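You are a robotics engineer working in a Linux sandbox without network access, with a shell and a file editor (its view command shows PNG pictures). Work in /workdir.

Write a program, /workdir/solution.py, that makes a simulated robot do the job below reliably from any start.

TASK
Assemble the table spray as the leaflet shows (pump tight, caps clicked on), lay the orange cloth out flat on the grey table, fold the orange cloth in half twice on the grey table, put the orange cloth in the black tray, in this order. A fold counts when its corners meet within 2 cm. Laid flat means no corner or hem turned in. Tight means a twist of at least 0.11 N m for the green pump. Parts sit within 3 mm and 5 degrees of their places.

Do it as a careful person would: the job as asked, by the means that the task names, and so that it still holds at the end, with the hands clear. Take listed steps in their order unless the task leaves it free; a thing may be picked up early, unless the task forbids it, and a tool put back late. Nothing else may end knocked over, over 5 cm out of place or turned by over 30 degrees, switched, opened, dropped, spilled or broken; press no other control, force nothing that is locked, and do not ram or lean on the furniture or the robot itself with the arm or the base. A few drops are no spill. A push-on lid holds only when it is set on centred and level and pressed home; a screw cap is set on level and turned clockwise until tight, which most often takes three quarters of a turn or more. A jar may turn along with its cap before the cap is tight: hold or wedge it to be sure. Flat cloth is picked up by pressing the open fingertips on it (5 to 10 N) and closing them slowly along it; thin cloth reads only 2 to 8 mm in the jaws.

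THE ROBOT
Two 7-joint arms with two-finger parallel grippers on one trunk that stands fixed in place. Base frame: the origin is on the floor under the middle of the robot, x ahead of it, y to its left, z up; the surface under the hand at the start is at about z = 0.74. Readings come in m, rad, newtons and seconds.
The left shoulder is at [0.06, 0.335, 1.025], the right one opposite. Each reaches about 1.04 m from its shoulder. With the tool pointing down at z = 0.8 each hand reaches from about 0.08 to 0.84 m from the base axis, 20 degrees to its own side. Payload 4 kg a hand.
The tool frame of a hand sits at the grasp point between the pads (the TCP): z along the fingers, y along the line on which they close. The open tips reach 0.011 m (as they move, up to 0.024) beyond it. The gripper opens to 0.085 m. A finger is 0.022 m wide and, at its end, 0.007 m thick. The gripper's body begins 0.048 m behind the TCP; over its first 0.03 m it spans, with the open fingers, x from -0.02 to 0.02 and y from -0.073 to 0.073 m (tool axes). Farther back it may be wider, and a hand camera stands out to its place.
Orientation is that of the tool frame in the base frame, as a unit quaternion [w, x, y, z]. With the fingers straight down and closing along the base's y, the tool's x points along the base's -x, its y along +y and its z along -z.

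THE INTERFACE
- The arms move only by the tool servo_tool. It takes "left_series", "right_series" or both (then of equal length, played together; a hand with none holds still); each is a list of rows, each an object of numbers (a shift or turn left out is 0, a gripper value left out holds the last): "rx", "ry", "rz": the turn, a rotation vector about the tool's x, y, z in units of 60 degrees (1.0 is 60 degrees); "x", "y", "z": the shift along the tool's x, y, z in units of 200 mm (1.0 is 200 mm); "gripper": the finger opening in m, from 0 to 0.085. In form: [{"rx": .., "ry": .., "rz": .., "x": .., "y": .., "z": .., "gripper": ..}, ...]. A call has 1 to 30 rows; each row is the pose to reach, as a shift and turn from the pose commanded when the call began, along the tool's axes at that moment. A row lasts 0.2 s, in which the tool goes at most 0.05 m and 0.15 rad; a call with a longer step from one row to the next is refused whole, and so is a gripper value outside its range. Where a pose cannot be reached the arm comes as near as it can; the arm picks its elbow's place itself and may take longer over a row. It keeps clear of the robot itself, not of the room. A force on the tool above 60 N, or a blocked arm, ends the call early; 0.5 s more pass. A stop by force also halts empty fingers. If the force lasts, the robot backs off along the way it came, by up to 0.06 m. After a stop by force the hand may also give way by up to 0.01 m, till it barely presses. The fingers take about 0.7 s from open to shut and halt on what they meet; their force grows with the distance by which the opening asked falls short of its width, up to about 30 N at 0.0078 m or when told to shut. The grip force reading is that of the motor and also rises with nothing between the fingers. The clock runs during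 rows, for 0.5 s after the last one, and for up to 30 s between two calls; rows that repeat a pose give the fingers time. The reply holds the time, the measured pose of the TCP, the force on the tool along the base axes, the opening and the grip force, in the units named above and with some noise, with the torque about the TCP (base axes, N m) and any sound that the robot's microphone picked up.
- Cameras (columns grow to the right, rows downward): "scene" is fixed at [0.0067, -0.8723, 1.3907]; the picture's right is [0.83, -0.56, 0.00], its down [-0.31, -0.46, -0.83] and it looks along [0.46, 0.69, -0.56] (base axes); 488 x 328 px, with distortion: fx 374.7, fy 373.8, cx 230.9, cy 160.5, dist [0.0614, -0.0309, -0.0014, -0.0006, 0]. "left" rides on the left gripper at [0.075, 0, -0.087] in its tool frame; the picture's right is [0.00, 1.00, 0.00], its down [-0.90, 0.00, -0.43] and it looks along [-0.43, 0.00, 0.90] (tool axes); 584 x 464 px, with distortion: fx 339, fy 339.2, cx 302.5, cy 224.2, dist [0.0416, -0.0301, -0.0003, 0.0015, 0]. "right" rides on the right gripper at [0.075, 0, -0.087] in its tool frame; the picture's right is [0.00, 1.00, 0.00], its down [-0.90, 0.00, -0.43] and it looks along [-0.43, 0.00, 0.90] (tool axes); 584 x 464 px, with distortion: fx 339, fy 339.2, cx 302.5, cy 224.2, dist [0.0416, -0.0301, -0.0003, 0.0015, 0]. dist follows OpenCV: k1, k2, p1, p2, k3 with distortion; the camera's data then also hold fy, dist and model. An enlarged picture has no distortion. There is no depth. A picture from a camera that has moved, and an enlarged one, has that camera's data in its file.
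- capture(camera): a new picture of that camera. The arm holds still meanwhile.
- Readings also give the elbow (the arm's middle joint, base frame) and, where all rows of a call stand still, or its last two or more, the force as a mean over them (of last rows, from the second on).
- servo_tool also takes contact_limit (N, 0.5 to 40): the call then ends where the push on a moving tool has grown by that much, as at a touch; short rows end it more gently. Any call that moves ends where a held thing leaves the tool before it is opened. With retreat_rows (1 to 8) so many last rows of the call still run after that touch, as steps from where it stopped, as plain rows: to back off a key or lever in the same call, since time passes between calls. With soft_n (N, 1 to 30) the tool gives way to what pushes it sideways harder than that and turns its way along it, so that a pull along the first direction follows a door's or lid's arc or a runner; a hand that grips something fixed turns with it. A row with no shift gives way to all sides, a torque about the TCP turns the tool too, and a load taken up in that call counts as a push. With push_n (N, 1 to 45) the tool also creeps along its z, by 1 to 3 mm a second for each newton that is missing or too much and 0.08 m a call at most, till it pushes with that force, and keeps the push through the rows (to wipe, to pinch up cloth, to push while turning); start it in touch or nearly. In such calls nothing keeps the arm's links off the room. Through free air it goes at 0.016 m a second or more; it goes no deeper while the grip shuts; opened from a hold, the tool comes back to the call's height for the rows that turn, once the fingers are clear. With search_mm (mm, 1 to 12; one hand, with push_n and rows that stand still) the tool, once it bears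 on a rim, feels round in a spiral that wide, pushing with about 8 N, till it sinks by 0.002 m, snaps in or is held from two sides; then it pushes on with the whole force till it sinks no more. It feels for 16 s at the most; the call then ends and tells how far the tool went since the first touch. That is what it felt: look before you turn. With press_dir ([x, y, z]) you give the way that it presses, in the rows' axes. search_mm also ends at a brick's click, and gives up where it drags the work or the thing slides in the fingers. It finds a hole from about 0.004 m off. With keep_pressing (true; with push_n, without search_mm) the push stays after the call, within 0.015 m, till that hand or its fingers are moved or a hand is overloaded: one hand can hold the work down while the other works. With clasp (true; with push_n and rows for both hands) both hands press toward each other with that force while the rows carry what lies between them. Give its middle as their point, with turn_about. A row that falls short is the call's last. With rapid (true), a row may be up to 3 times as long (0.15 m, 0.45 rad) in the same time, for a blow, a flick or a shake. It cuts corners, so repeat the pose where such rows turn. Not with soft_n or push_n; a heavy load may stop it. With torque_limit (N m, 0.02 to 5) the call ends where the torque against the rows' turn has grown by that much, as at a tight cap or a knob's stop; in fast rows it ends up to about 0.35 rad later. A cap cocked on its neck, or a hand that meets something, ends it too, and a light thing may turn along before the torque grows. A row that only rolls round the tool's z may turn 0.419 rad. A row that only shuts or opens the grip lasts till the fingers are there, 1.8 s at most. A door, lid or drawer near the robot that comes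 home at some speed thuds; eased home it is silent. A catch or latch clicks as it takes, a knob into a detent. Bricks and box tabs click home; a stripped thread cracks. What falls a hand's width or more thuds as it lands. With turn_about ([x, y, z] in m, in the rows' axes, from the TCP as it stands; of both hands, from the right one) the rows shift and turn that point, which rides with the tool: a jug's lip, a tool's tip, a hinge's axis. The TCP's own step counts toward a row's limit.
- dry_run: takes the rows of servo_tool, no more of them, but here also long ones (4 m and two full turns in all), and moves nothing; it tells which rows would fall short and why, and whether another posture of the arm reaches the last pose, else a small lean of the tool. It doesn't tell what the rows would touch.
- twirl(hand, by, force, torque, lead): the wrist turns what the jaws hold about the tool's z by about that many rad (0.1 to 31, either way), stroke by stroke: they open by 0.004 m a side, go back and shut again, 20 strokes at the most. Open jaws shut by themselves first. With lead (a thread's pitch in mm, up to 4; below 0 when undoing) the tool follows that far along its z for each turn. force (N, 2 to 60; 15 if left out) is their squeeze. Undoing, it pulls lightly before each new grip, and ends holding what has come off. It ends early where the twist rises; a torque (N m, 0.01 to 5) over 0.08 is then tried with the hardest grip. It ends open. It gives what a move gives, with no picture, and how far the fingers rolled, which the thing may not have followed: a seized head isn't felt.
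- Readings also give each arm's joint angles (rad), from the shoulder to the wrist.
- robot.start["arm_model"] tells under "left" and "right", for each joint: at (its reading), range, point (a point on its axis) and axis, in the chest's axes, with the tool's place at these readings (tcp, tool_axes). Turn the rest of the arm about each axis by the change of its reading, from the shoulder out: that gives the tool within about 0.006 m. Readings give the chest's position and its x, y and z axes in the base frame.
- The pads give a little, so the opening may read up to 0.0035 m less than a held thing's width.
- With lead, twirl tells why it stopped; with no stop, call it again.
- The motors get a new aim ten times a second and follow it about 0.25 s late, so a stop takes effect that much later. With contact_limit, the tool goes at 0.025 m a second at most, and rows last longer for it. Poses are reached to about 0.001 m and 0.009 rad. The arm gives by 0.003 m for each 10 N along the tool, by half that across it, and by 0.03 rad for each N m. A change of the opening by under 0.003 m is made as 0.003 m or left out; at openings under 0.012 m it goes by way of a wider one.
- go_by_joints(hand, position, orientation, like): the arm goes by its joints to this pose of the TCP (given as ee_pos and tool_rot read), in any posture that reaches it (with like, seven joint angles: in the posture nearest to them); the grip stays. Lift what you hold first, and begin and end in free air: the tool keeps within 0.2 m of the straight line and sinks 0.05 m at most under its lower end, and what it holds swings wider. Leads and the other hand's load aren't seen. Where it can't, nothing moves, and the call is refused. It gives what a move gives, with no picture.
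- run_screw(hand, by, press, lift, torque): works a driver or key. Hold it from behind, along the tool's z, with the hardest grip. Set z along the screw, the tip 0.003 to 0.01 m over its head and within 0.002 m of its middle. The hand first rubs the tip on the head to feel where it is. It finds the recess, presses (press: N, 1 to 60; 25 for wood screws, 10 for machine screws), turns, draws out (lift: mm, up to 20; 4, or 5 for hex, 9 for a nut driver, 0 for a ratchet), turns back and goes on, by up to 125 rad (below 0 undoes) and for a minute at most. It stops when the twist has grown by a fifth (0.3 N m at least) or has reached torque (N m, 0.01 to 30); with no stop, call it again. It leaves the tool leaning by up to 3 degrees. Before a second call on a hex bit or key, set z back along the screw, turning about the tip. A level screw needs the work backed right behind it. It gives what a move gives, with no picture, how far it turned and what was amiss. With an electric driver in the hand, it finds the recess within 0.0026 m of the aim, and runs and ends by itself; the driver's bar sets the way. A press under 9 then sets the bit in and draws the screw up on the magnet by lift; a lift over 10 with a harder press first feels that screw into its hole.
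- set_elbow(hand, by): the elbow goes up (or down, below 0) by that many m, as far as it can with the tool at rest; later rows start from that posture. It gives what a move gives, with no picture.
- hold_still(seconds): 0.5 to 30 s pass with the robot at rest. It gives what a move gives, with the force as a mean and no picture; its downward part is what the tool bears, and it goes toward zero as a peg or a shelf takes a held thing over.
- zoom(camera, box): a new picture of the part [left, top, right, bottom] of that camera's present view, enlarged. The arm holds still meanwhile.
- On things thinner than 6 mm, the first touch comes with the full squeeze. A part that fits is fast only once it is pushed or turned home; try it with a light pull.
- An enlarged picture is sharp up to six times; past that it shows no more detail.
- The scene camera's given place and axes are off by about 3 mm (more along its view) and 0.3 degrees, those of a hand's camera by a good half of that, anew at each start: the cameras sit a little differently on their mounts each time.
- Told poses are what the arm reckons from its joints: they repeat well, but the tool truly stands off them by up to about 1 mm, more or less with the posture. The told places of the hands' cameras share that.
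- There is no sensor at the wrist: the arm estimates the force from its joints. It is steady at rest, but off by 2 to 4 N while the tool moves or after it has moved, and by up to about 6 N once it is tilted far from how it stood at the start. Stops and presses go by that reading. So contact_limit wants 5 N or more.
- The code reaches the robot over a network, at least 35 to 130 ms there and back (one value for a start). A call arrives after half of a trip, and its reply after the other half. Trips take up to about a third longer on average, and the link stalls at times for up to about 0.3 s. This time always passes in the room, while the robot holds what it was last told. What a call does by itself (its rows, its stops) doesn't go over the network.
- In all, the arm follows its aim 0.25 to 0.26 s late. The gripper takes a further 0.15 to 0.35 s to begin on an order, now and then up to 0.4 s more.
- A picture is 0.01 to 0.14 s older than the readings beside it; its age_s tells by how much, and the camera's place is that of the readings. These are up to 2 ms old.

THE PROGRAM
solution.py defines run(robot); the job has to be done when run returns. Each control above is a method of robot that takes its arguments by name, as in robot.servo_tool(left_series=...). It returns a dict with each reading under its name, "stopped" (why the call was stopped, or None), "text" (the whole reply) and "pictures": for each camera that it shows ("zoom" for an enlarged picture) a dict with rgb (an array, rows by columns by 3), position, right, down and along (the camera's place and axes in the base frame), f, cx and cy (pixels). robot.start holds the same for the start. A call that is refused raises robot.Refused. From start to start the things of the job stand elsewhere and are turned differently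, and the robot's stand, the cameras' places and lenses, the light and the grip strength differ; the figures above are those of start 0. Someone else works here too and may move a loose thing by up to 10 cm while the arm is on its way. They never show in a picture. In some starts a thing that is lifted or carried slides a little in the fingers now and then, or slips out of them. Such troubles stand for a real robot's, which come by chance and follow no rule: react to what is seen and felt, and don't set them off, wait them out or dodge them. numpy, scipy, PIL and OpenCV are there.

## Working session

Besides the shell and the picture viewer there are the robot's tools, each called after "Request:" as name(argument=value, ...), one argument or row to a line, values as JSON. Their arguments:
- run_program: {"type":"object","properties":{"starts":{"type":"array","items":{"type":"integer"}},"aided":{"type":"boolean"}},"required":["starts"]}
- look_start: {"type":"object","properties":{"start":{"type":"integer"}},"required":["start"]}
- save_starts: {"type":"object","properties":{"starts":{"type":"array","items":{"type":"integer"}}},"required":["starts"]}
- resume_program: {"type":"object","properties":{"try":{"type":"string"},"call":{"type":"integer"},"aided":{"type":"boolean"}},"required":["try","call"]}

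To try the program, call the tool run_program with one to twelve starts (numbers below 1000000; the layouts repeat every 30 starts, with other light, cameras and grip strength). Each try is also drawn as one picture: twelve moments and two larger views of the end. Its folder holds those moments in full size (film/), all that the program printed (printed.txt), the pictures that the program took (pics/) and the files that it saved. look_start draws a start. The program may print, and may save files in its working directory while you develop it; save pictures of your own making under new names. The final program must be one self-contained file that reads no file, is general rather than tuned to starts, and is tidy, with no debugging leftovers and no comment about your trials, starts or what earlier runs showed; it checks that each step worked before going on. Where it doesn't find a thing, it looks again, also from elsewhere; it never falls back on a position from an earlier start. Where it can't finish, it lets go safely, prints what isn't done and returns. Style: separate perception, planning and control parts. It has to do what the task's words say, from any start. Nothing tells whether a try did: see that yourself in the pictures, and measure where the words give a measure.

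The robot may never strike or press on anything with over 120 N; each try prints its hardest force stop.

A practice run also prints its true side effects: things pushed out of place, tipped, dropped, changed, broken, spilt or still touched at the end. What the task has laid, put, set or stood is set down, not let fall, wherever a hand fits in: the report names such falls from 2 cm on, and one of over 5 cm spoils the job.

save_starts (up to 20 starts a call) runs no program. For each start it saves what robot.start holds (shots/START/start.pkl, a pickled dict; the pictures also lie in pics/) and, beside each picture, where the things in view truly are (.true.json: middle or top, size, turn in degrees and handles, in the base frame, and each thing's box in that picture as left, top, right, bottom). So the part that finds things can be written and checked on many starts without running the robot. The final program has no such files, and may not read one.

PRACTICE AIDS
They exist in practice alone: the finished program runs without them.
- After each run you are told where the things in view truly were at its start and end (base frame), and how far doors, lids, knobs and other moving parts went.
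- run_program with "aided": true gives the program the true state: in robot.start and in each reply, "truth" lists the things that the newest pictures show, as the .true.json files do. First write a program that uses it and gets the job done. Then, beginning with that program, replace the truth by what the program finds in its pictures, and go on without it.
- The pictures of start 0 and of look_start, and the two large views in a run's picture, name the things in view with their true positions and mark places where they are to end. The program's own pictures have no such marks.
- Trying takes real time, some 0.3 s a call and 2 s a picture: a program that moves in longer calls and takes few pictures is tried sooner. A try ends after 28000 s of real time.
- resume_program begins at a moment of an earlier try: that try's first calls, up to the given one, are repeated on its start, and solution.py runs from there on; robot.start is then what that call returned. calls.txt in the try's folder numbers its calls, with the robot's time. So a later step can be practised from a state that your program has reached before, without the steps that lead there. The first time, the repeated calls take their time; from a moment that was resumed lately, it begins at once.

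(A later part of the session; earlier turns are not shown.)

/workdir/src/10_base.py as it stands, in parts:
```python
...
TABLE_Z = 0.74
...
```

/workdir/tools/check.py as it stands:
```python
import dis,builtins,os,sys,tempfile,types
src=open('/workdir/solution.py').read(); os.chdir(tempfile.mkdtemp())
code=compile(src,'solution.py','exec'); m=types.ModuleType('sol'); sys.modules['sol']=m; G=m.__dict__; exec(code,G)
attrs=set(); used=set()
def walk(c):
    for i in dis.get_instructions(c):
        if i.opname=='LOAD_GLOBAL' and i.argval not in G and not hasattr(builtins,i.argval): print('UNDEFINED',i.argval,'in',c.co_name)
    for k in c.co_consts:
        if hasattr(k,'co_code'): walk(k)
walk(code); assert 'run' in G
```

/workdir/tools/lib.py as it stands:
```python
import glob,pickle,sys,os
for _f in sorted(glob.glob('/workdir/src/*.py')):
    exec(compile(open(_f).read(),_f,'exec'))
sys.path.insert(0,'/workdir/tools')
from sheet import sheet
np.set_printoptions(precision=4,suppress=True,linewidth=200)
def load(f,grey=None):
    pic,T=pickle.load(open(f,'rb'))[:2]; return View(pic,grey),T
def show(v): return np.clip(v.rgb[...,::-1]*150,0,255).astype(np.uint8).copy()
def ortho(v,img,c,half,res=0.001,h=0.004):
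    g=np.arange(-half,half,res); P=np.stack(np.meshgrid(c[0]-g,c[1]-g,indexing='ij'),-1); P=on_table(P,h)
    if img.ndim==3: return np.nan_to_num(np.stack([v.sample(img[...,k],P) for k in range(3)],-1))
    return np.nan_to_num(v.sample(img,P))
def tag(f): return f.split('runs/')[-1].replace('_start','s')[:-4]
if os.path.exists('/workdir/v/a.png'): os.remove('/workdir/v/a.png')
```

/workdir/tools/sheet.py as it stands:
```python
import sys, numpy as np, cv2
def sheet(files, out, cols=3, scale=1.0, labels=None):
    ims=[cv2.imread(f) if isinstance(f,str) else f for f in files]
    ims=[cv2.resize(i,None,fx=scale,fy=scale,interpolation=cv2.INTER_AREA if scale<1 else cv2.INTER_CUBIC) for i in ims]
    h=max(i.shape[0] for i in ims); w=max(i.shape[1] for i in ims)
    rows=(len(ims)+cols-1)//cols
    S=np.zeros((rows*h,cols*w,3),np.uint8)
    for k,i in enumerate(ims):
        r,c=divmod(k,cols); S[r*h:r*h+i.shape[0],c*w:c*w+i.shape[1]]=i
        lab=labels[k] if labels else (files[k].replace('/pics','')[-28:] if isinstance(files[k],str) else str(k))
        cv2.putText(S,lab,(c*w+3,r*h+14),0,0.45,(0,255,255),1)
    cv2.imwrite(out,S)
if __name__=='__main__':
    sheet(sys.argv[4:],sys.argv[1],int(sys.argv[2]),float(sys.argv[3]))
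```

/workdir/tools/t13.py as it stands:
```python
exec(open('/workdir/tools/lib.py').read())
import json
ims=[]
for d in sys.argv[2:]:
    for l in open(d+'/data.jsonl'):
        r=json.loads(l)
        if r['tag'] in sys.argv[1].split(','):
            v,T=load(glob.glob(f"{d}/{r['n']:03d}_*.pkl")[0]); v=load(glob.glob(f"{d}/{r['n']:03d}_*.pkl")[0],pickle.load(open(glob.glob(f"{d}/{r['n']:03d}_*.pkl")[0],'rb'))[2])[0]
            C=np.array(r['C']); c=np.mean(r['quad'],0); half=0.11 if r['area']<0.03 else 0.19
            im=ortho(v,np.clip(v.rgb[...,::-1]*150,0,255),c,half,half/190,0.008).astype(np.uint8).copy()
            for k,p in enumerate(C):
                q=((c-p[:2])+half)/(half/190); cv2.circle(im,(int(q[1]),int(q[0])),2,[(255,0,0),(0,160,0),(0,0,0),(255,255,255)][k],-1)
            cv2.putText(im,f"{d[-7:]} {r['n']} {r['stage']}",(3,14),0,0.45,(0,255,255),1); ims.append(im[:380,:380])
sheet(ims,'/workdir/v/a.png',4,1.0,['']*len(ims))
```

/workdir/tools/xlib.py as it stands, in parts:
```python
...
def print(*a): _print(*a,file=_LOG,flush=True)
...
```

View /workdir/v/a.png

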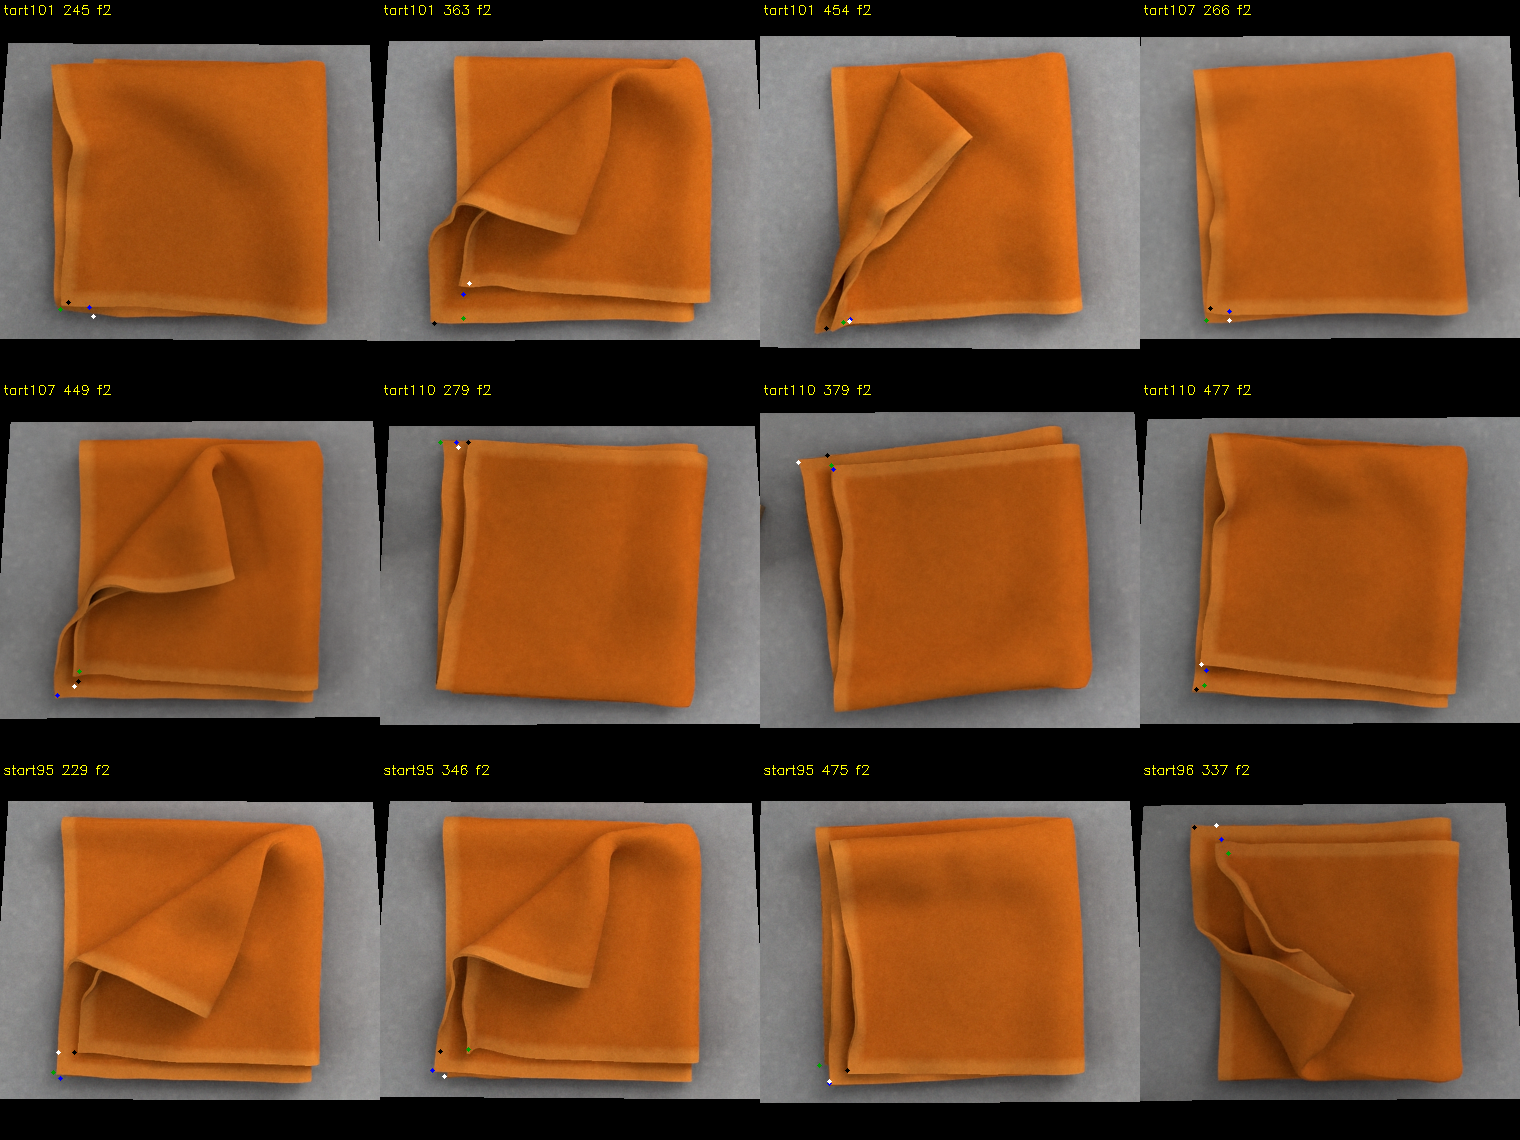

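```bash
cd /workdir && cat > tools/t32.py <<'E'
exec(open('/workdir/tools/lib.py').read())
import json
mm=lambda a: np.round(np.array(a)*1000).astype(int).tolist()
for d in sys.argv[1:]:
    R=[json.loads(l) for l in open(d+'/data.jsonl')]
    for i,r in enumerate(R):
        if r['tag']!='seenst': continue
        j=i-1
        while not R[j]['tag'].startswith('seen'): j-=1
        k=j
        while R[k]['tag']!='seenf1': k-=1
        w0=np.array(r['way0']); w1=np.array(r['way']); Cs=np.array(R[k]['C']); e=np.argsort(Cs[:,:2]@np.array(R[j]['way']))
        o=sorted(e[:2],key=lambda i:Cs[i,2])+sorted(e[2:],key=lambda i:-Cs[i,2]); s=f"{d[-3:]} {r['n']}"
        for x in R[j:i]:
            C=np.array(x['C'])[o]; w=w0 if x['tag'] in('seenf2','pinched') else w1
            s+=f" {x['tag'][:4]} {mm((C[1:,:2]-C[0,:2])@w)}"+(f"z{mm(C[:,2]-TABLE_Z)}" if x['tag'] in('free',) else '')
        print(s,'jaws',mm([x for x in R[j:i] if x['tag']=='pinched'][0]['jaws']))
E
python3 tools/t32.py runs/034_*; python3 tools/t13.py seenf2,seenst runs/034_start102 runs/034_start99 runs/034_start93 runs/034_start115 && python3 -c "
import cv2; a=cv2.imread('/workdir/v/a.png'); cv2.imwrite('/workdir/v/a.png',cv2.resize(a[:1520],None,fx=0.75,fy=0.75,interpolation=cv2.INTER_AREA))"
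```

```text
101 259 seen [-2, -19, -14] pinc [-2, -19, -14] hang [-2, -18, -14] free [7, -5, 4]z[5, 8, 9, 18] jaws [8]
101 468 seen [-1, -14, -4] pinc [-1, -15, -5] hang [-1, -20, -13] free [1, -11, -4]z[5, 11, 15, 17] jaws [8]
102 406 seen [-2, -11, -8] pinc [-2, -11, -9] hang [-2, -11, -8] free [-1, -8, 2]z[5, 8, 9, 20] jaws [6]
107 280 seen [0, -13, -11] pinc [0, -12, -10] hang [-1, -14, -10] free [2, -7, 1]z[5, 8, 9, 15] jaws [8]
107 463 seen [-2, -12, 1] pinc [-2, -12, 1] hang [0, -11, -3] free [12, 2, 13]z[6, 8, 16, 24] jaws [7]
110 293 seen [-1, -10, 6] pinc [-1, -10, 6] hang [-1, -7, 8] free [0, -3, 11]z[6, 14, 17, 18] jaws [6]
110 393 seen [-2, -19, 1] pinc [-2, -19, 1] hang [0, -12, 6] free [6, -5, 15]z[6, 16, 18, 21] jaws [7]
110 491 seen [0, -5, -3] pinc [1, -5, -2] hang [0, -5, -1] free [0, -1, 6]z[7, 16, 21, 19] jaws [6]
115 523 seen [8, -7, 14] pinc [8, -8, 14] hang [10, -5, 15] free [11, -5, 16]z[5, 5, 12, 11] jaws [6]
118 392 seen [3, 2, -1] pinc [2, 1, -2] hang [-1, -1, -1] free [0, 5, 4]z[5, 5, 15, 17] jaws [9]
t93 380 seen [5, -2, -16] pinc [4, -3, -17] hang [12, 1, -10] free [22, 16, 4]z[5, 10, 14, 10] jaws [8]
t93 542 seen [0, -12, -9] pinc [0, -12, -10] hang [4, -9, -9] free [3, -6, 3]z[5, 5, 8, 14] jaws [8]
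t94 324 seen [2, -10, 9] pinc [2, -10, 9] hang [6, -7, 12] free [12, -1, 23]z[8, 10, 17, 20] jaws [5]
t94 467 seen [3, -5, 3] pinc [2, -6, 3] hang [5, -3, 4] free [7, 0, 11]z[8, 11, 19, 20] jaws [6]
t95 243 seen [1, -3, 9] pinc [0, -2, 10] hang [9, 6, 9] free [7, 10, 18]z[5, 6, 17, 14] jaws [8]
t95 360 seen [2, -5, 16] pinc [2, -5, 16] hang [8, 1, 13] free [16, 16, 31]z[9, 14, 16, 23] jaws [10]
t95 489 seen [6, 6, 16] pinc [6, 7, 16] hang [8, 10, 19] free [8, 16, 27]z[10, 9, 19, 21] jaws [8]
t96 351 seen [-3, -16, 4] pinc [-3, -16, 4] hang [-3, -16, -9] free [5, -8, 3]z[7, 7, 16, 19] jaws [8]
t99 245 seen [1, -1, 5] pinc [1, -1, 5] hang [0, -2, 8] free [-10, 0, 11]z[7, 10, 12, 16] jaws [9]
t99 387 seen [5, 4, 14] pinc [4, 3, 12] hang [2, -1, 10] free [3, 2, 15]z[9, 7, 12, 23] jaws [12]
```

View /workdir/v/a.png

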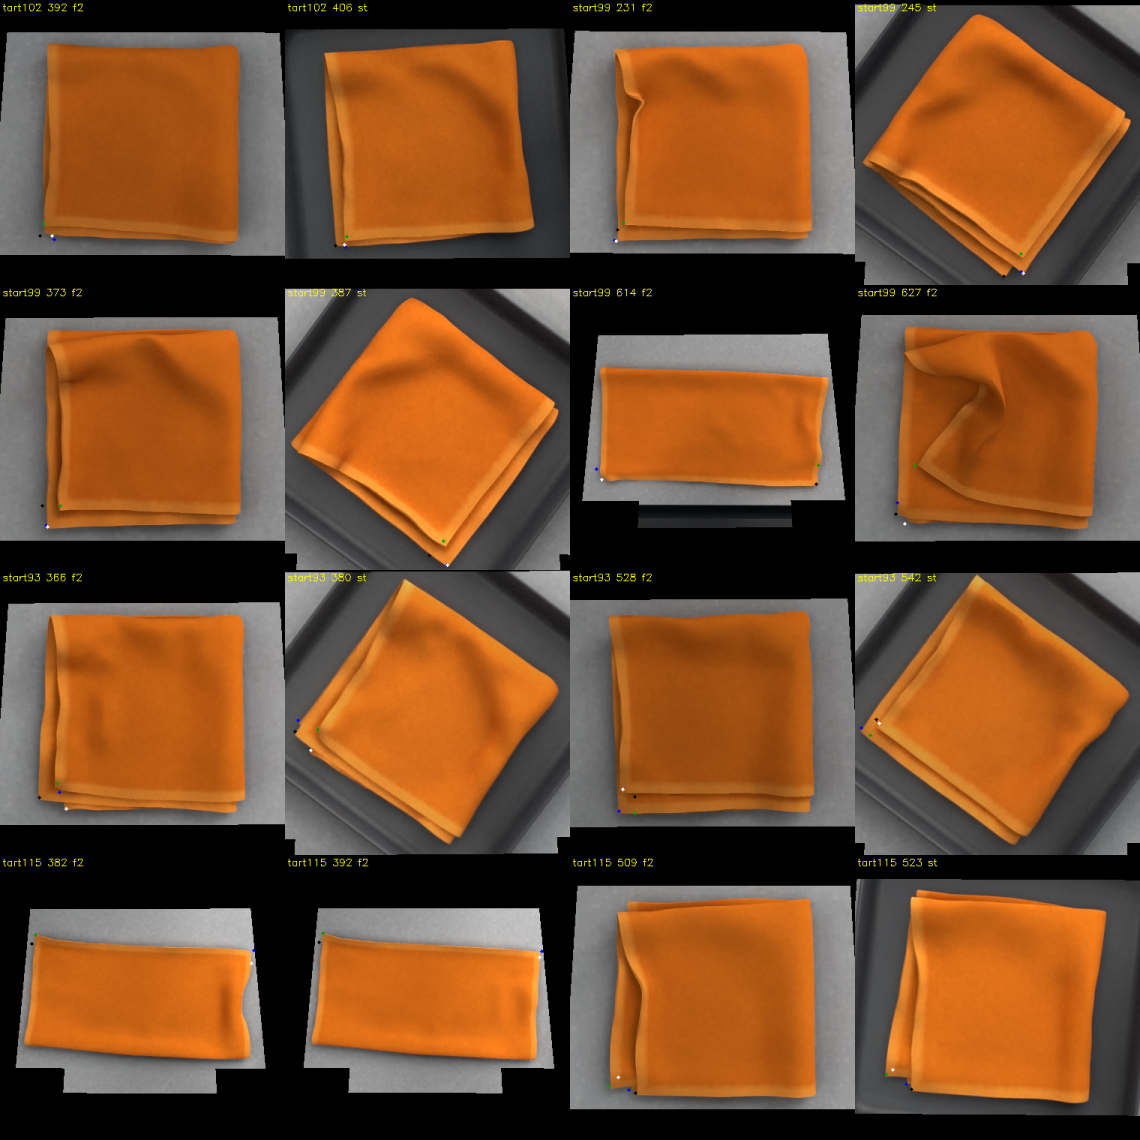

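```bash
cd /workdir && ls -la src src_old dev tools && wc -l src/* && cat tools/build.sh && cat src/10_base* src/12_solids* src/20_view*
```

```text
dev:
total 100
drwxr-xr-x  2 agent agent  4096 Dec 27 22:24 .
drwxr-xr-x 12 agent agent  4096 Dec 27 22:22 ..
-rw-r--r--  1 agent agent   810 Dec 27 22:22 asm1.py
-rw-r--r--  1 agent agent  2977 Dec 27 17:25 cloth1.py
-rw-r--r--  1 agent agent  1480 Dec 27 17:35 cloth2.py
-rw-r--r--  1 agent agent  7518 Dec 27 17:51 cloth3.py
-rw-r--r--  1 agent agent  1797 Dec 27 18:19 cloth4.py
-rw-r--r--  1 agent agent  1867 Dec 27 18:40 cloth5.py
-rw-r--r--  1 agent agent 11485 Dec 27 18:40 clothlib.py
-rw-r--r--  1 agent agent  1059 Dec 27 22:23 clothrec.py
-rw-r--r--  1 agent agent  2164 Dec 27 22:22 common.py
-rw-r--r--  1 agent agent  2615 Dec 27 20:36 cyc1.py
-rw-r--r--  1 agent agent  1841 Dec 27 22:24 cyc2.py
-rw-r--r--  1 agent agent   185 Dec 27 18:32 fold1.py
-rw-r--r--  1 agent agent  1195 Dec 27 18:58 pinch1.py
-rw-r--r--  1 agent agent   749 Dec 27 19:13 rec.py
-rw-r--r--  1 agent agent  1512 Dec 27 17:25 starts.py
-rw-r--r--  1 agent agent  1624 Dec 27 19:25 surv1.py
-rw-r--r--  1 agent agent   372 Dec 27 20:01 tq.py
-rw-r--r--  1 agent agent  2046 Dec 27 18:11 tray1.py
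-rw-r--r--  1 agent agent  3980 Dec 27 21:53 turn1.py
-rw-r--r--  1 agent agent  1803 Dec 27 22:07 turn2.py

src:
total 128
drwxr-xr-x  2 agent agent  4096 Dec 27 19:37 .
drwxr-xr-x 12 agent agent  4096 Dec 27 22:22 ..
-rw-r--r--  1 agent agent  3466 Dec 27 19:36 10_base.py
-rw-r--r--  1 agent agent  1684 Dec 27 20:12 12_solids.py
-rw-r--r--  1 agent agent  4326 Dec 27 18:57 20_view.py
-rw-r--r--  1 agent agent  6020 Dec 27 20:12 22_cloth.py
-rw-r--r--  1 agent agent  5307 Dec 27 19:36 24_room.py
-rw-r--r--  1 agent agent  6763 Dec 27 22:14 26_parts.py
-rw-r--r--  1 agent agent  1612 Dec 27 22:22 28_survey.py
-rw-r--r--  1 agent agent  5353 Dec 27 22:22 30_planning.py
-rw-r--r--  1 agent agent 16092 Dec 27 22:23 32_plan_cloth.py
-rw-r--r--  1 agent agent  5631 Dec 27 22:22 34_plan_spray.py
-rw-r--r--  1 agent agent  8254 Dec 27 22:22 40_control.py
-rw-r--r--  1 agent agent  2488 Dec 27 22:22 41_survey.py
-rw-r--r--  1 agent agent 10139 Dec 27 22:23 42_cloth_work.py
-rw-r--r--  1 agent agent 14601 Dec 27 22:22 43_assembly.py

src_old:
total 124
drwxr-xr-x  2 agent agent  4096 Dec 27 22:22 .
drwxr-xr-x 12 agent agent  4096 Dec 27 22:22 ..
-rw-r--r--  1 agent agent  3466 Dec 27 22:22 10_base.py
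-rw-r--r--  1 agent agent  1684 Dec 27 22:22 12_solids.py
-rw-r--r--  1 agent agent  4326 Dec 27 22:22 20_view.py
-rw-r--r--  1 agent agent  6020 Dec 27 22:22 22_cloth.py
-rw-r--r--  1 agent agent  5307 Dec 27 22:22 24_room.py
-rw-r--r--  1 agent agent  6763 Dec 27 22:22 26_parts.py
-rw-r--r--  1 agent agent  1317 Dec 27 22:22 28_survey.py
-rw-r--r--  1 agent agent  5252 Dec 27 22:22 30_planning.py
-rw-r--r--  1 agent agent 15771 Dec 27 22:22 32_plan_cloth.py
-rw-r--r--  1 agent agent  5632 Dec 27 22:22 34_plan_spray.py
-rw-r--r--  1 agent agent  7012 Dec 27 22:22 40_control.py
-rw-r--r--  1 agent agent  2433 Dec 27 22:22 41_survey.py
-rw-r--r--  1 agent agent  8749 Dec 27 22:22 42_cloth_work.py
-rw-r--r--  1 agent agent 14206 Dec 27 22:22 43_assembly.py

tools:
total 200
drwxr-xr-x  2 agent agent 4096 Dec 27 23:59 .
drwxr-xr-x 12 agent agent 4096 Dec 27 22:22 ..
-rwxr-xr-x  1 agent agent  218 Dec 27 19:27 build.sh
-rw-r--r--  1 agent agent 1232 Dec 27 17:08 c0.py
-rw-r--r--  1 agent agent  862 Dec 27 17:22 c1.py
-rw-r--r--  1 agent agent  911 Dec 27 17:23 c2.py
-rw-r--r--  1 agent agent  536 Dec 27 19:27 check.py
-rw-r--r--  1 agent agent 3077 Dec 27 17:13 e1.py
-rw-r--r--  1 agent agent  259 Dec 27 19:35 ed.py
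-rw-r--r--  1 agent agent   77 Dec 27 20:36 fake.py
-rw-r--r--  1 agent agent  873 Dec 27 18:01 layouts.py
-rw-r--r--  1 agent agent  834 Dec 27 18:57 lib.py
-rw-r--r--  1 agent agent  450 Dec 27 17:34 pk.py
-rw-r--r--  1 agent agent  242 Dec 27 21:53 res.sh
-rw-r--r--  1 agent agent  266 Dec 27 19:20 s1.py
-rw-r--r--  1 agent agent  814 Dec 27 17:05 sheet.py
-rw-r--r--  1 agent agent 1533 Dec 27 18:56 t1.py
-rw-r--r--  1 agent agent  412 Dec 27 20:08 t10.py
-rw-r--r--  1 agent agent  466 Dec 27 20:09 t11.py
-rw-r--r--  1 agent agent 1230 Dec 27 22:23 t12.py
-rw-r--r--  1 agent agent  912 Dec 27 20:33 t13.py
-rw-r--r--  1 agent agent  734 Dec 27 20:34 t14.py
-rw-r--r--  1 agent agent  602 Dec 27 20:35 t15.py
-rw-r--r--  1 agent agent 1631 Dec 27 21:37 t16.py
-rw-r--r--  1 agent agent  933 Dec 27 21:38 t17.py
-rw-r--r--  1 agent agent  798 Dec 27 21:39 t18.py
-rw-r--r--  1 agent agent  626 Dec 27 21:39 t19.py
-rw-r--r--  1 agent agent  687 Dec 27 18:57 t2.py
-rw-r--r--  1 agent agent  507 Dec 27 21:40 t20.py
-rw-r--r--  1 agent agent  406 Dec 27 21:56 t21.py
-rw-r--r--  1 agent agent 1175 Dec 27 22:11 t22.py
-rw-r--r--  1 agent agent 1207 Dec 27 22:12 t23.py
-rw-r--r--  1 agent agent  635 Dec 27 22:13 t24.py
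-rw-r--r--  1 agent agent  862 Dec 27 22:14 t25.py
-rw-r--r--  1 agent agent  923 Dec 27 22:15 t26.py
-rw-r--r--  1 agent agent  935 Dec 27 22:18 t27.py
-rw-r--r--  1 agent agent  807 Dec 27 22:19 t28.py
-rw-r--r--  1 agent agent 1979 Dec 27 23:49 t29.py
-rw-r--r--  1 agent agent 1084 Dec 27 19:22 t3.py
-rw-r--r--  1 agent agent  481 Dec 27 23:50 t30.py
-rw-r--r--  1 agent agent  958 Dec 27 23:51 t31.py
-rw-r--r--  1 agent agent  923 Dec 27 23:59 t32.py
-rw-r--r--  1 agent agent  866 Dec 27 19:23 t4.py
-rw-r--r--  1 agent agent  865 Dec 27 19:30 t5.py
-rw-r--r--  1 agent agent 1747 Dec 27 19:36 t6.py
-rw-r--r--  1 agent agent  674 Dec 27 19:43 t7.py
-rw-r--r--  1 agent agent  789 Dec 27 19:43 t8.py
-rw-r--r--  1 agent agent  715 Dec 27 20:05 t9.py
-rw-r--r--  1 agent agent 5467 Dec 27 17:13 xlib.py
  115 src/10_base.py
   45 src/12_solids.py
   79 src/20_view.py
  125 src/22_cloth.py
   93 src/24_room.py
  120 src/26_parts.py
   46 src/28_survey.py
  108 src/30_planning.py
  292 src/32_plan_cloth.py
  107 src/34_plan_spray.py
  174 src/40_control.py
   56 src/41_survey.py
  196 src/42_cloth_work.py
  306 src/43_assembly.py
 1862 total
#!/bin/bash
# build.sh [dev files...]: src only if none
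cd /workdir
if [ $# -eq 0 ]; then cat src/*.py > solution.py; else cat src/*.py dev/starts.py dev/common.py "$@" > solution.py; fi
python3 tools/check.py && date
import math
from dataclasses import dataclass, field, replace

import cv2
import numpy as np
from scipy import ndimage
from scipy.optimize import least_squares
from scipy.spatial.transform import Rotation

# ======================================================================================
# Geometry (base frame, metres; angles in degrees)
# ======================================================================================

TABLE_Z = 0.74
SIDES = ("left", "right")
SHOULDER = {"left": np.array([0.06, 0.335, 1.025]), "right": np.array([0.06, -0.335, 1.025])}
WRIST_TO_TCP = 0.31
CAMERA_AT = np.array([0.075, 0.0, -0.087])
FINGERS_DOWN = np.diag([-1.0, 1.0, -1.0])
UP = np.array([0.0, 0.0, 1.0])
AHEAD, LEFTWARD = np.eye(2)


class Trouble(Exception):
    """A step did not work and cannot be mended."""


def norm(v):
    return float(np.linalg.norm(v))


def unit(v):
    return np.asarray(v, float) / max(norm(v), 1e-12)


def heading(angle):
    return np.array([math.cos(math.radians(angle)), math.sin(math.radians(angle))])


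def bearing(v):
    return math.degrees(math.atan2(v[1], v[0]))


def left_of(v):
    return np.array([-v[1], v[0]])


def nearest_turn(angle, near):
    """The angle, give or take full turns, that lies closest to near."""
    return near + (angle - near + 180.0) % 360.0 - 180.0


def at(xy, height):
    """The point so high above the table."""
    return np.array([xy[0], xy[1], TABLE_Z + height])


def tip_reach(opening):
    """How far the fingertips stand out beyond the TCP: they swing on links."""
    return math.sqrt(0.05715 ** 2 - (opening / 2 - 0.0052) ** 2) - 0.0322


def lean_matrix(lean):
    return Rotation.from_rotvec(np.radians([lean[1], -lean[0], 0.0])).as_matrix()


@dataclass(frozen=True)
class Pose:
    """A tool pose. At yaw 0 the hand's camera is on the robot's side. The fingers point
    away from straight down by the level vector lean."""
    p: np.ndarray
    yaw: float
    lean: np.ndarray = field(default_factory=lambda: np.zeros(2))

    @classmethod
    def from_reading(cls, position, quaternion):
        w, x, y, z = quaternion
        axes = Rotation.from_quat([x, y, z, w]).as_matrix()
        lean = unit(axes[:2, 2]) * math.degrees(math.atan2(norm(axes[:2, 2]), -axes[2, 2]))
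        return cls(np.array(position, float), bearing(-(lean_matrix(lean).T @ axes)[:, 0]), lean)

    @property
    def axes(self):
        return lean_matrix(self.lean) @ Rotation.from_euler("z", self.yaw, degrees=True).as_matrix() @ FINGERS_DOWN

    @property
    def wrist(self):
        return self.p - WRIST_TO_TCP * self.axes[:, 2]

    def shifted(self, by):
        return replace(self, p=self.p + by)

    def raised(self, by):
        return self.shifted(UP * by)

    def at_z(self, z):
        return self.raised(z - self.p[2])

    def placing(self, local, point):
        """This attitude, moved so that the tool-frame point local lies at point."""
        return replace(self, p=np.asarray(point, float) - self.axes @ local)

    def toward(self, other, share):
        return Pose(self.p + (other.p - self.p) * share, self.yaw + (other.yaw - self.yaw) * share,
                    self.lean + (other.lean - self.lean) * share)


def neutral_yaw(side, pose):
    """The yaw at which the last joint is in the middle of its range."""
    return bearing(pose.wrist - SHOULDER[side]) + 180.0


def wrist_roll(side, pose):
    return nearest_turn(pose.yaw - neutral_yaw(side, pose), 0.0)

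@dataclass(frozen=True)
class Post:
    """An upright cylinder that stands on the table."""
    xy: np.ndarray
    radius: float
    height: float

    def distance(self, points):
        out = np.linalg.norm(points[:, :2] - self.xy, axis=1) - self.radius
        over = points[:, 2] - TABLE_Z - self.height
        return np.where((out > 0) & (over > 0), np.hypot(out, over), np.maximum(out, over))


@dataclass(frozen=True)
class Block:
    """A box that stands on the table; its side toward -angle leans back by slope for each unit of height."""
    xy: np.ndarray
    angle: float
    half: tuple
    height: float
    slope: float = 0.0
    hollow: bool = False

    def distance(self, points):
        along = (points[:, :2] - self.xy) @ heading(self.angle)
        across = (points[:, :2] - self.xy) @ heading(self.angle + 90)
        rise = points[:, 2] - TABLE_Z
        front = (self.slope * rise - along - self.half[0]) / math.hypot(1.0, self.slope)
        gaps = np.array([np.maximum(front, along - self.half[0]), np.abs(across) - self.half[1]])
        level = np.where((gaps > 0).all(axis=0), np.hypot(*gaps), gaps.max(axis=0))
        return np.maximum(np.maximum(level, -0.003 - level) if self.hollow else level, rise - self.height)


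@dataclass(frozen=True)
class Heap:
    """Something low with a convex outline (anticlockwise)."""
    hull: np.ndarray
    height: float

    def distance(self, points):
        outward = np.array([-left_of(unit(edge)) for edge in np.roll(self.hull, -1, axis=0) - self.hull])
        out = ((points[:, None, :2] - self.hull) * outward).sum(axis=2).max(axis=1)
        return np.maximum(out, points[:, 2] - TABLE_Z - self.height)



# ======================================================================================
# Perception: pictures
# ======================================================================================


class View:
    """One picture with its camera; colours are balanced so that the table is a neutral grey of about 1."""

    def __init__(self, picture, grey=None):
        self.origin = np.array(picture["position"], float)
        self.axes = np.array([picture["right"], picture["down"], picture["along"]], float)
        self.matrix = np.array([[picture["f"], 0, picture["cx"]], [0, picture.get("fy", picture["f"]), picture["cy"]],
                                [0, 0, 1.0]])
        self.lens = np.zeros(5) if picture.get("dist") is None else np.array(picture["dist"], float)
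        rgb = np.asarray(picture["rgb"], np.float32)
        self.clear = self._beside_fingers(*rgb.shape[:2])
        self.grey = self._table_grey(rgb) if grey is None else grey
        self.rgb = rgb / self.grey

    def _beside_fingers(self, rows, columns):
        """The pixels that open fingers leave free."""
        x = (np.arange(columns) - self.matrix[0, 2]) / self.matrix[0, 0]
        y = (np.arange(rows) - self.matrix[1, 2])[:, None] / self.matrix[1, 1]
        return (y < 0.12) | ((np.abs(x) < 0.31) & (y < 0.6))

    def _table_grey(self, rgb):
        pixels = cv2.blur(rgb, (5, 5))[::4, ::4][self.clear[::4, ::4]]
        pixels = pixels[np.ptp(pixels, axis=1) < 0.3 * pixels.max(axis=1)]
        level = pixels.mean(axis=1)
        return np.median(pixels[level >= np.median(level)], axis=0).astype(np.float32)

    def project(self, points):
        local = (np.atleast_2d(points) - self.origin) @ self.axes.T
        x, y = (np.clip(local[:, k] / np.maximum(local[:, 2], 1e-3), -1.6, 1.6) for k in (0, 1))
        k1, k2, p1, p2, k3 = self.lens
        square = np.minimum(x * x + y * y, 1.5)
        swell = 1 + square * (k1 + square * (k2 + square * k3))
        bent = np.c_[x * swell + 2 * p1 * x * y + p2 * (square + 2 * x * x),
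                     y * swell + p1 * (square + 2 * y * y) + 2 * p2 * x * y]
        return bent * np.diag(self.matrix)[:2] + self.matrix[:2, 2]

    def rays(self, pixels):
        flat = cv2.undistortPoints(np.array(pixels, float).reshape(-1, 1, 2), self.matrix, self.lens).reshape(-1, 2)
        rays = np.c_[flat, np.ones(len(flat))] @ self.axes
        return rays / np.linalg.norm(rays, axis=1, keepdims=True)

    def on_level(self, pixels, height):
        """Where the pixels' rays meet the level so high above the table."""
        rays = self.rays(pixels)
        return self.origin[:2] + rays[:, :2] * (TABLE_Z + height - self.origin[2]) / np.minimum(rays[:, 2:], -1e-3)

    def sample(self, image, points):
        """The image's values at points (any shape by 3); NaN where they are out of sight."""
        pixels = self.project(points.reshape(-1, 3))[:, ::-1].T
        seen = ndimage.map_coordinates(self.clear.astype(np.uint8), pixels, order=0) > 0
        values = ndimage.map_coordinates(image.astype(np.float32), pixels, order=1, mode="nearest")
        return np.where(seen, values, np.nan).reshape(points.shape[:-1])

    def box_round(self, points, margin=6):
        pixels = self.project(points)
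        low, high = pixels.min(axis=0) - margin, pixels.max(axis=0) + margin
        size = np.array(self.rgb.shape[1::-1]) - 1
        return [int(value) for value in (*np.clip(low, 0, size - 20), *np.clip(high, 20, size))]

    def colours(self, blur=1.0):
        """Masks of the colours that the job's things have."""
        red, green, blue = np.moveaxis(cv2.GaussianBlur(self.rgb, (0, 0), blur), 2, 0) + 0.01
        masks = {"orange": (blue < 0.42 * red) & (green < 0.70 * red) & (red > 0.15),
                 "yellow": (blue < 0.5 * green) & (green > 0.76 * red) & (green < 1.1 * red) & (red > 0.3),
                 "green": (red < 0.68 * green) & (blue < 0.85 * green) & (green > 0.15),
                 "blue": (red < 0.62 * blue) & (green < 0.8 * blue) & (blue > 0.25)}
        return {name: mask & self.clear for name, mask in masks.items()}


def on_table(xy, height=0.0):
    """Points (any shape by 2) lifted to a level."""
    xy = np.asarray(xy, float)
    return np.concatenate([xy, np.full((*xy.shape[:-1], 1), TABLE_Z + height)], axis=-1)
```

```bash
cd /workdir && cat src/22_cloth* src/24_room*
```

```text
# ======================================================================================
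# Perception: the cloth
# ======================================================================================

CLOTH_SIDE = 0.295
STEP = 0.002                                      # between the points of an outline


@dataclass(frozen=True)
class Cloth:
    """The cloth from above: its outline (anticlockwise), where that is hem, and hems that lie inside it."""
    outline: np.ndarray
    hem: np.ndarray
    seams: np.ndarray
    whole: bool

    @property
    def area(self):
        return cv2.contourArea(self.outline.astype(np.float32))

    @property
    def centre(self):
        return (self.outline.min(axis=0) + self.outline.max(axis=0)) / 2

    def as_heap(self):
        hull = cv2.approxPolyDP(cv2.convexHull(self.outline.astype(np.float32)), 0.004, True)
        return Heap(hull[:, 0].astype(float), 0.05)

    def point(self, index):
        return self.outline[index % len(self.outline)]

    def stretch(self, index, start, end):
        """Indices of the outline from start to end (m) onward from index."""
        return (index + np.arange(round(start / STEP), round(end / STEP) + 1)) % len(self.outline)

    def depth(self, xy):
        """How far a point lies inside the outline."""
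        return cv2.pointPolygonTest(self.outline.astype(np.float32), (float(xy[0]), float(xy[1])), True)

    def bends(self, span=0.02):
        """The outline's turn at each point, in degrees; convex is positive."""
        shift = round(span / STEP)
        before, after = self.outline - np.roll(self.outline, shift, 0), np.roll(self.outline, -shift, 0) - self.outline
        return np.degrees(np.arctan2(before[:, 0] * after[:, 1] - before[:, 1] * after[:, 0], (before * after).sum(1)))

    def true_corners(self):
        """Indices of the roughly square tips that have a hem on both sides."""
        bends = self.bends()
        tips = np.flatnonzero((bends == ndimage.maximum_filter1d(bends, 21, mode="wrap")) & (bends > 50) & (bends < 128))
        return [int(tip) for tip in tips if self.hem[self.stretch(tip, -0.022, 0.022)].mean() > 0.62]

    def quadrangle(self):
        """The four corners where the sides' lines meet, and how far the outline stays short of each."""
        box = cv2.boxPoints(cv2.minAreaRect(self.outline.astype(np.float32) * 1000)) / 1000
        tips = sorted(int(np.argmin(np.linalg.norm(self.outline - corner, axis=1))) for corner in box)
        corners = []
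        for tip in tips:
            (p, a), (q, b) = (line_through(self.outline[self.stretch(tip, *part)])
                              for part in ((-0.07, -0.02), (0.02, 0.07)))
            across = a @ left_of(b)
            corners.append(p + a * ((q - p) @ left_of(b)) / across if abs(across) > 0.3 else self.point(tip))
        return np.array(corners), np.array([max(0.0, -self.depth(corner)) for corner in corners])


def lies_flat(cloth):
    corners, gaps = cloth.quadrangle()
    sides = side_lengths(corners)
    return bool(cloth.whole and sides.min() > 0.285 and sides.max() < 0.307 and gaps.max() < 0.0065
                and cloth.area > 0.082 and cloth.hem.mean() > 0.94)


def side_toward(corners, way):
    """The middle of the quadrangle's side that faces that way, its outward normal, and the depth behind it."""
    ends = np.roll(corners, -1, axis=0)
    normals = np.array([-left_of(unit(edge)) for edge in ends - corners])
    side = int(np.argmax(normals @ way))
    middles = (corners + ends) / 2
    return middles[side], normals[side], float((middles[side] - middles[side - 2]) @ normals[side])


def line_through(points):
    middle = points.mean(axis=0)
    return middle, np.linalg.svd(points - middle, full_matrices=False)[2][0]


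def side_lengths(corners):
    return np.linalg.norm(corners - np.roll(corners, -1, axis=0), axis=1)


def resampled(loop):
    """A closed line as points STEP apart, anticlockwise."""
    if cv2.contourArea(loop.astype(np.float32), oriented=True) < 0:
        loop = loop[::-1]
    loop = ndimage.gaussian_filter1d(np.asarray(loop, float), 1.2, axis=0, mode="wrap")
    loop = np.vstack([loop, loop[:1]])
    run = np.r_[0, np.cumsum(np.linalg.norm(np.diff(loop, axis=0), axis=1))]
    marks = np.arange(0, run[-1] - STEP / 2, STEP)
    return np.c_[np.interp(marks, run, loop[:, 0]), np.interp(marks, run, loop[:, 1])]


def find_cloth(view, height=0.004):
    """The largest orange patch, or None. The hem is yellower than the rest."""
    patches, _ = cv2.findContours(view.colours()["orange"].astype(np.uint8), cv2.RETR_EXTERNAL, cv2.CHAIN_APPROX_NONE)
    if not patches:
        return None
    patch = max(patches, key=cv2.contourArea)
    outline = view.on_level(patch[:, 0], height)
    if len(patch) < 40 or not 0.003 < cv2.contourArea(outline.astype(np.float32)) < 0.3:
        return None
    outline = resampled(outline)
    inside = cv2.drawContours(np.zeros(view.clear.shape, np.uint8), [patch], -1, 1, -1)
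    hidden = cv2.dilate(np.pad(~view.clear, 1, constant_values=True).astype(np.uint8), np.ones((5, 5)))[1:-1, 1:-1]

    pixel = (view.origin[2] - TABLE_Z) / view.matrix[0, 0]
    smooth = cv2.GaussianBlur(view.rgb, (0, 0), 0.0008 / pixel)
    tint = smooth[..., 1] / np.maximum(smooth[..., 0], 0.02)
    tint /= np.median(tint[inside > 0])
    along = np.roll(outline, -3, 0) - np.roll(outline, 3, 0)
    inward = np.c_[-along[:, 1], along[:, 0]] / np.maximum(np.linalg.norm(along, axis=1, keepdims=True), 1e-9)
    band = np.mean([view.sample(tint, on_table(outline + inward * depth, height)) for depth in (0.003, 0.0045)], axis=0)
    hem = ndimage.uniform_filter1d(np.nan_to_num(band), 3, mode="wrap") > 1.11
    rows, columns = np.nonzero((tint > 1.14) & (cv2.distanceTransform(inside, cv2.DIST_L2, 3) * pixel > 0.013))
    seams = view.on_level(np.c_[columns, rows], height) if len(rows) else np.zeros((0, 2))
    return Cloth(outline, hem, np.unique(np.round(seams / STEP), axis=0) * STEP, not (hidden & inside).any())
# ======================================================================================
# Perception: the table's edge, the tray and the leaflet
# ======================================================================================

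TRAY_HALF, TRAY_HEIGHT, TRAY_FLOOR = 0.11, 0.03, 0.004
LEAFLET_HALF, LEAFLET_HEIGHT = (0.0965, 0.21), 0.265
CLEAR_TRAY = 0.5                                  # the least score that shows the tray


def grid(low, high, step):
    return np.stack(np.meshgrid(*(np.arange(a, b, step) for a, b in zip(low, high)), indexing="ij"), axis=-1)


def mean_seen(values, axis=0):
    """The mean of what is not NaN; zero where all is."""
    return np.nansum(values, axis=axis) / np.maximum(np.isfinite(values).sum(axis=axis), 1)


def find_edge(views, inward, start, end):
    """Where the table begins on the way from start to end along inward: the last long step from dark up to grey."""
    runs = grid((start, -0.75), (end, 0.75), 0.002)[:, ::3]
    places, steps = on_table(runs[..., :1] * inward + runs[..., 1:] * left_of(inward)), []
    for view in views:
        light = view.sample(view.rgb.max(axis=2), places)
        steps.append(np.clip(np.log((light[4:] + 0.03) / (light[:-4] + 0.03)), -0.3, 0.3) * (light[4:] > 0.45))
    steps = np.concatenate(steps, axis=1)
    strength = mean_seen(steps, axis=1) * (np.isfinite(steps).sum(axis=1) > 50)
    return float(runs[np.flatnonzero(strength > 0.7 * strength.max())[-1], 0, 0]) if strength.max() > 0.12 else None


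def tray_contrast(view, shade, places, angle):
    """How much darker than just outside it is just inside the rim of a tray at each of the places."""
    along = np.linspace(-0.09, 0.09, 13)[:, None]
    sides = [[heading(angle + turn) * (TRAY_HALF + out) + heading(angle + turn + 90) * along
              for turn in (0, 90, 180, 270)] for out in (0.005, -0.005)]
    outer, inner = view.sample(shade, on_table(np.array(sides)[..., None, :] + places, TRAY_HEIGHT))
    return np.sqrt(np.clip(np.nan_to_num(outer - inner, nan=0.1).mean(axis=1), 0.0, 0.8)).mean(axis=0)


def find_tray(view):
    """(how clearly it shows, the tray): a square with a dark rim."""
    shade = np.log(view.rgb.max(axis=2) + 0.05)
    pixel = (view.origin[2] - TABLE_Z) / view.matrix[0, 0]
    middle, angle = view.origin[:2], 45.0
    for reach, step, swing, turn in ((0.3, 0.012, 45, 7.5), (0.016, 0.003, 8, 2), (0.003, 0.0007, 2, 0.5)):
        smooth = cv2.GaussianBlur(shade, (0, 0), max(0.6 * step, 0.002) / pixel)
        places = grid(middle - reach, middle + reach, step).reshape(-1, 2)
        angles = angle + np.arange(-swing, swing, turn)
        scores = np.array([tray_contrast(view, smooth, places, angle) for angle in angles])
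        row, column = np.unravel_index(np.argmax(scores), scores.shape)
        middle, angle = places[column], float(angles[row])
    return float(scores.max()), Block(middle, angle, (TRAY_HALF, TRAY_HALF), TRAY_HEIGHT)


def stereo_points(first, second):
    """The places in space of the details that both views show."""
    sift, details = cv2.SIFT_create(contrastThreshold=0.015), []
    for view in (first, second):
        image = cv2.resize(np.clip(view.rgb.mean(axis=2) * 170, 0, 255).astype(np.uint8), None, fx=2, fy=2)
        keys, marks = sift.detectAndCompute(image, cv2.resize(view.clear.astype(np.uint8), None, fx=2, fy=2))
        if len(keys) < 2:
            return np.zeros((0, 3))
        details.append((view.rays([np.array(key.pt) / 2 - 0.25 for key in keys]), marks))
    pairs = [(a.queryIdx, a.trainIdx) for a, b in cv2.BFMatcher().knnMatch(details[0][1], details[1][1], k=2)
             if a.distance < 0.8 * b.distance]
    a, b = (rays[[pair[k] for pair in pairs]] for k, (rays, _) in enumerate(details))
    base, normal = second.origin - first.origin, np.cross(a, b)
    square = np.maximum((normal ** 2).sum(axis=1), 1e-9)
    points = first.origin + a * ((np.cross(base, b) * normal).sum(axis=1) / square)[:, None]
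    return points[np.abs(normal @ base) / np.sqrt(square) < 0.002]


def find_leaflet(points):
    """The leaflet, from the details that lie in one steep plane above the table; None if there is no such plane."""
    points = points[(points[:, 2] > TABLE_Z + 0.015) & (points[:, 2] < TABLE_Z + 0.3)
                    & (points[:, 0] > 0.4) & (points[:, 0] < 1.1)]
    if len(points) < 25:
        return None
    terms = np.c_[np.ones(len(points)), points[:, 1], points[:, 2] - TABLE_Z]
    trios = np.random.default_rng(0).integers(len(points), size=(400, 3))
    planes = np.einsum("nij,nj->ni", np.linalg.pinv(terms[trios]), points[trios, 0])
    fits = (np.abs(planes @ terms.T - points[:, 0]) < 0.005) & (np.abs(planes[:, 1:]) < 1.0).all(axis=1, keepdims=True)
    face = fits[np.argmax(fits.sum(axis=1))]
    if face.sum() < 25:
        return None
    foot, skew, slope = np.linalg.lstsq(terms[face], points[face, 0], rcond=None)[0]
    back = unit([1.0, -skew])
    across = np.sort(points[face, :2] @ left_of(back))
    middle = (across[1] + across[-2]) / 2
    unsure = max(0.0, LEAFLET_HALF[1] - (across[-2] - middle) - 0.01)
    return Block(back * (foot * back[0] + LEAFLET_HALF[0]) + left_of(back) * middle, bearing(back),
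                 (LEAFLET_HALF[0], LEAFLET_HALF[1] + unsure), LEAFLET_HEIGHT, slope * back[0])
```

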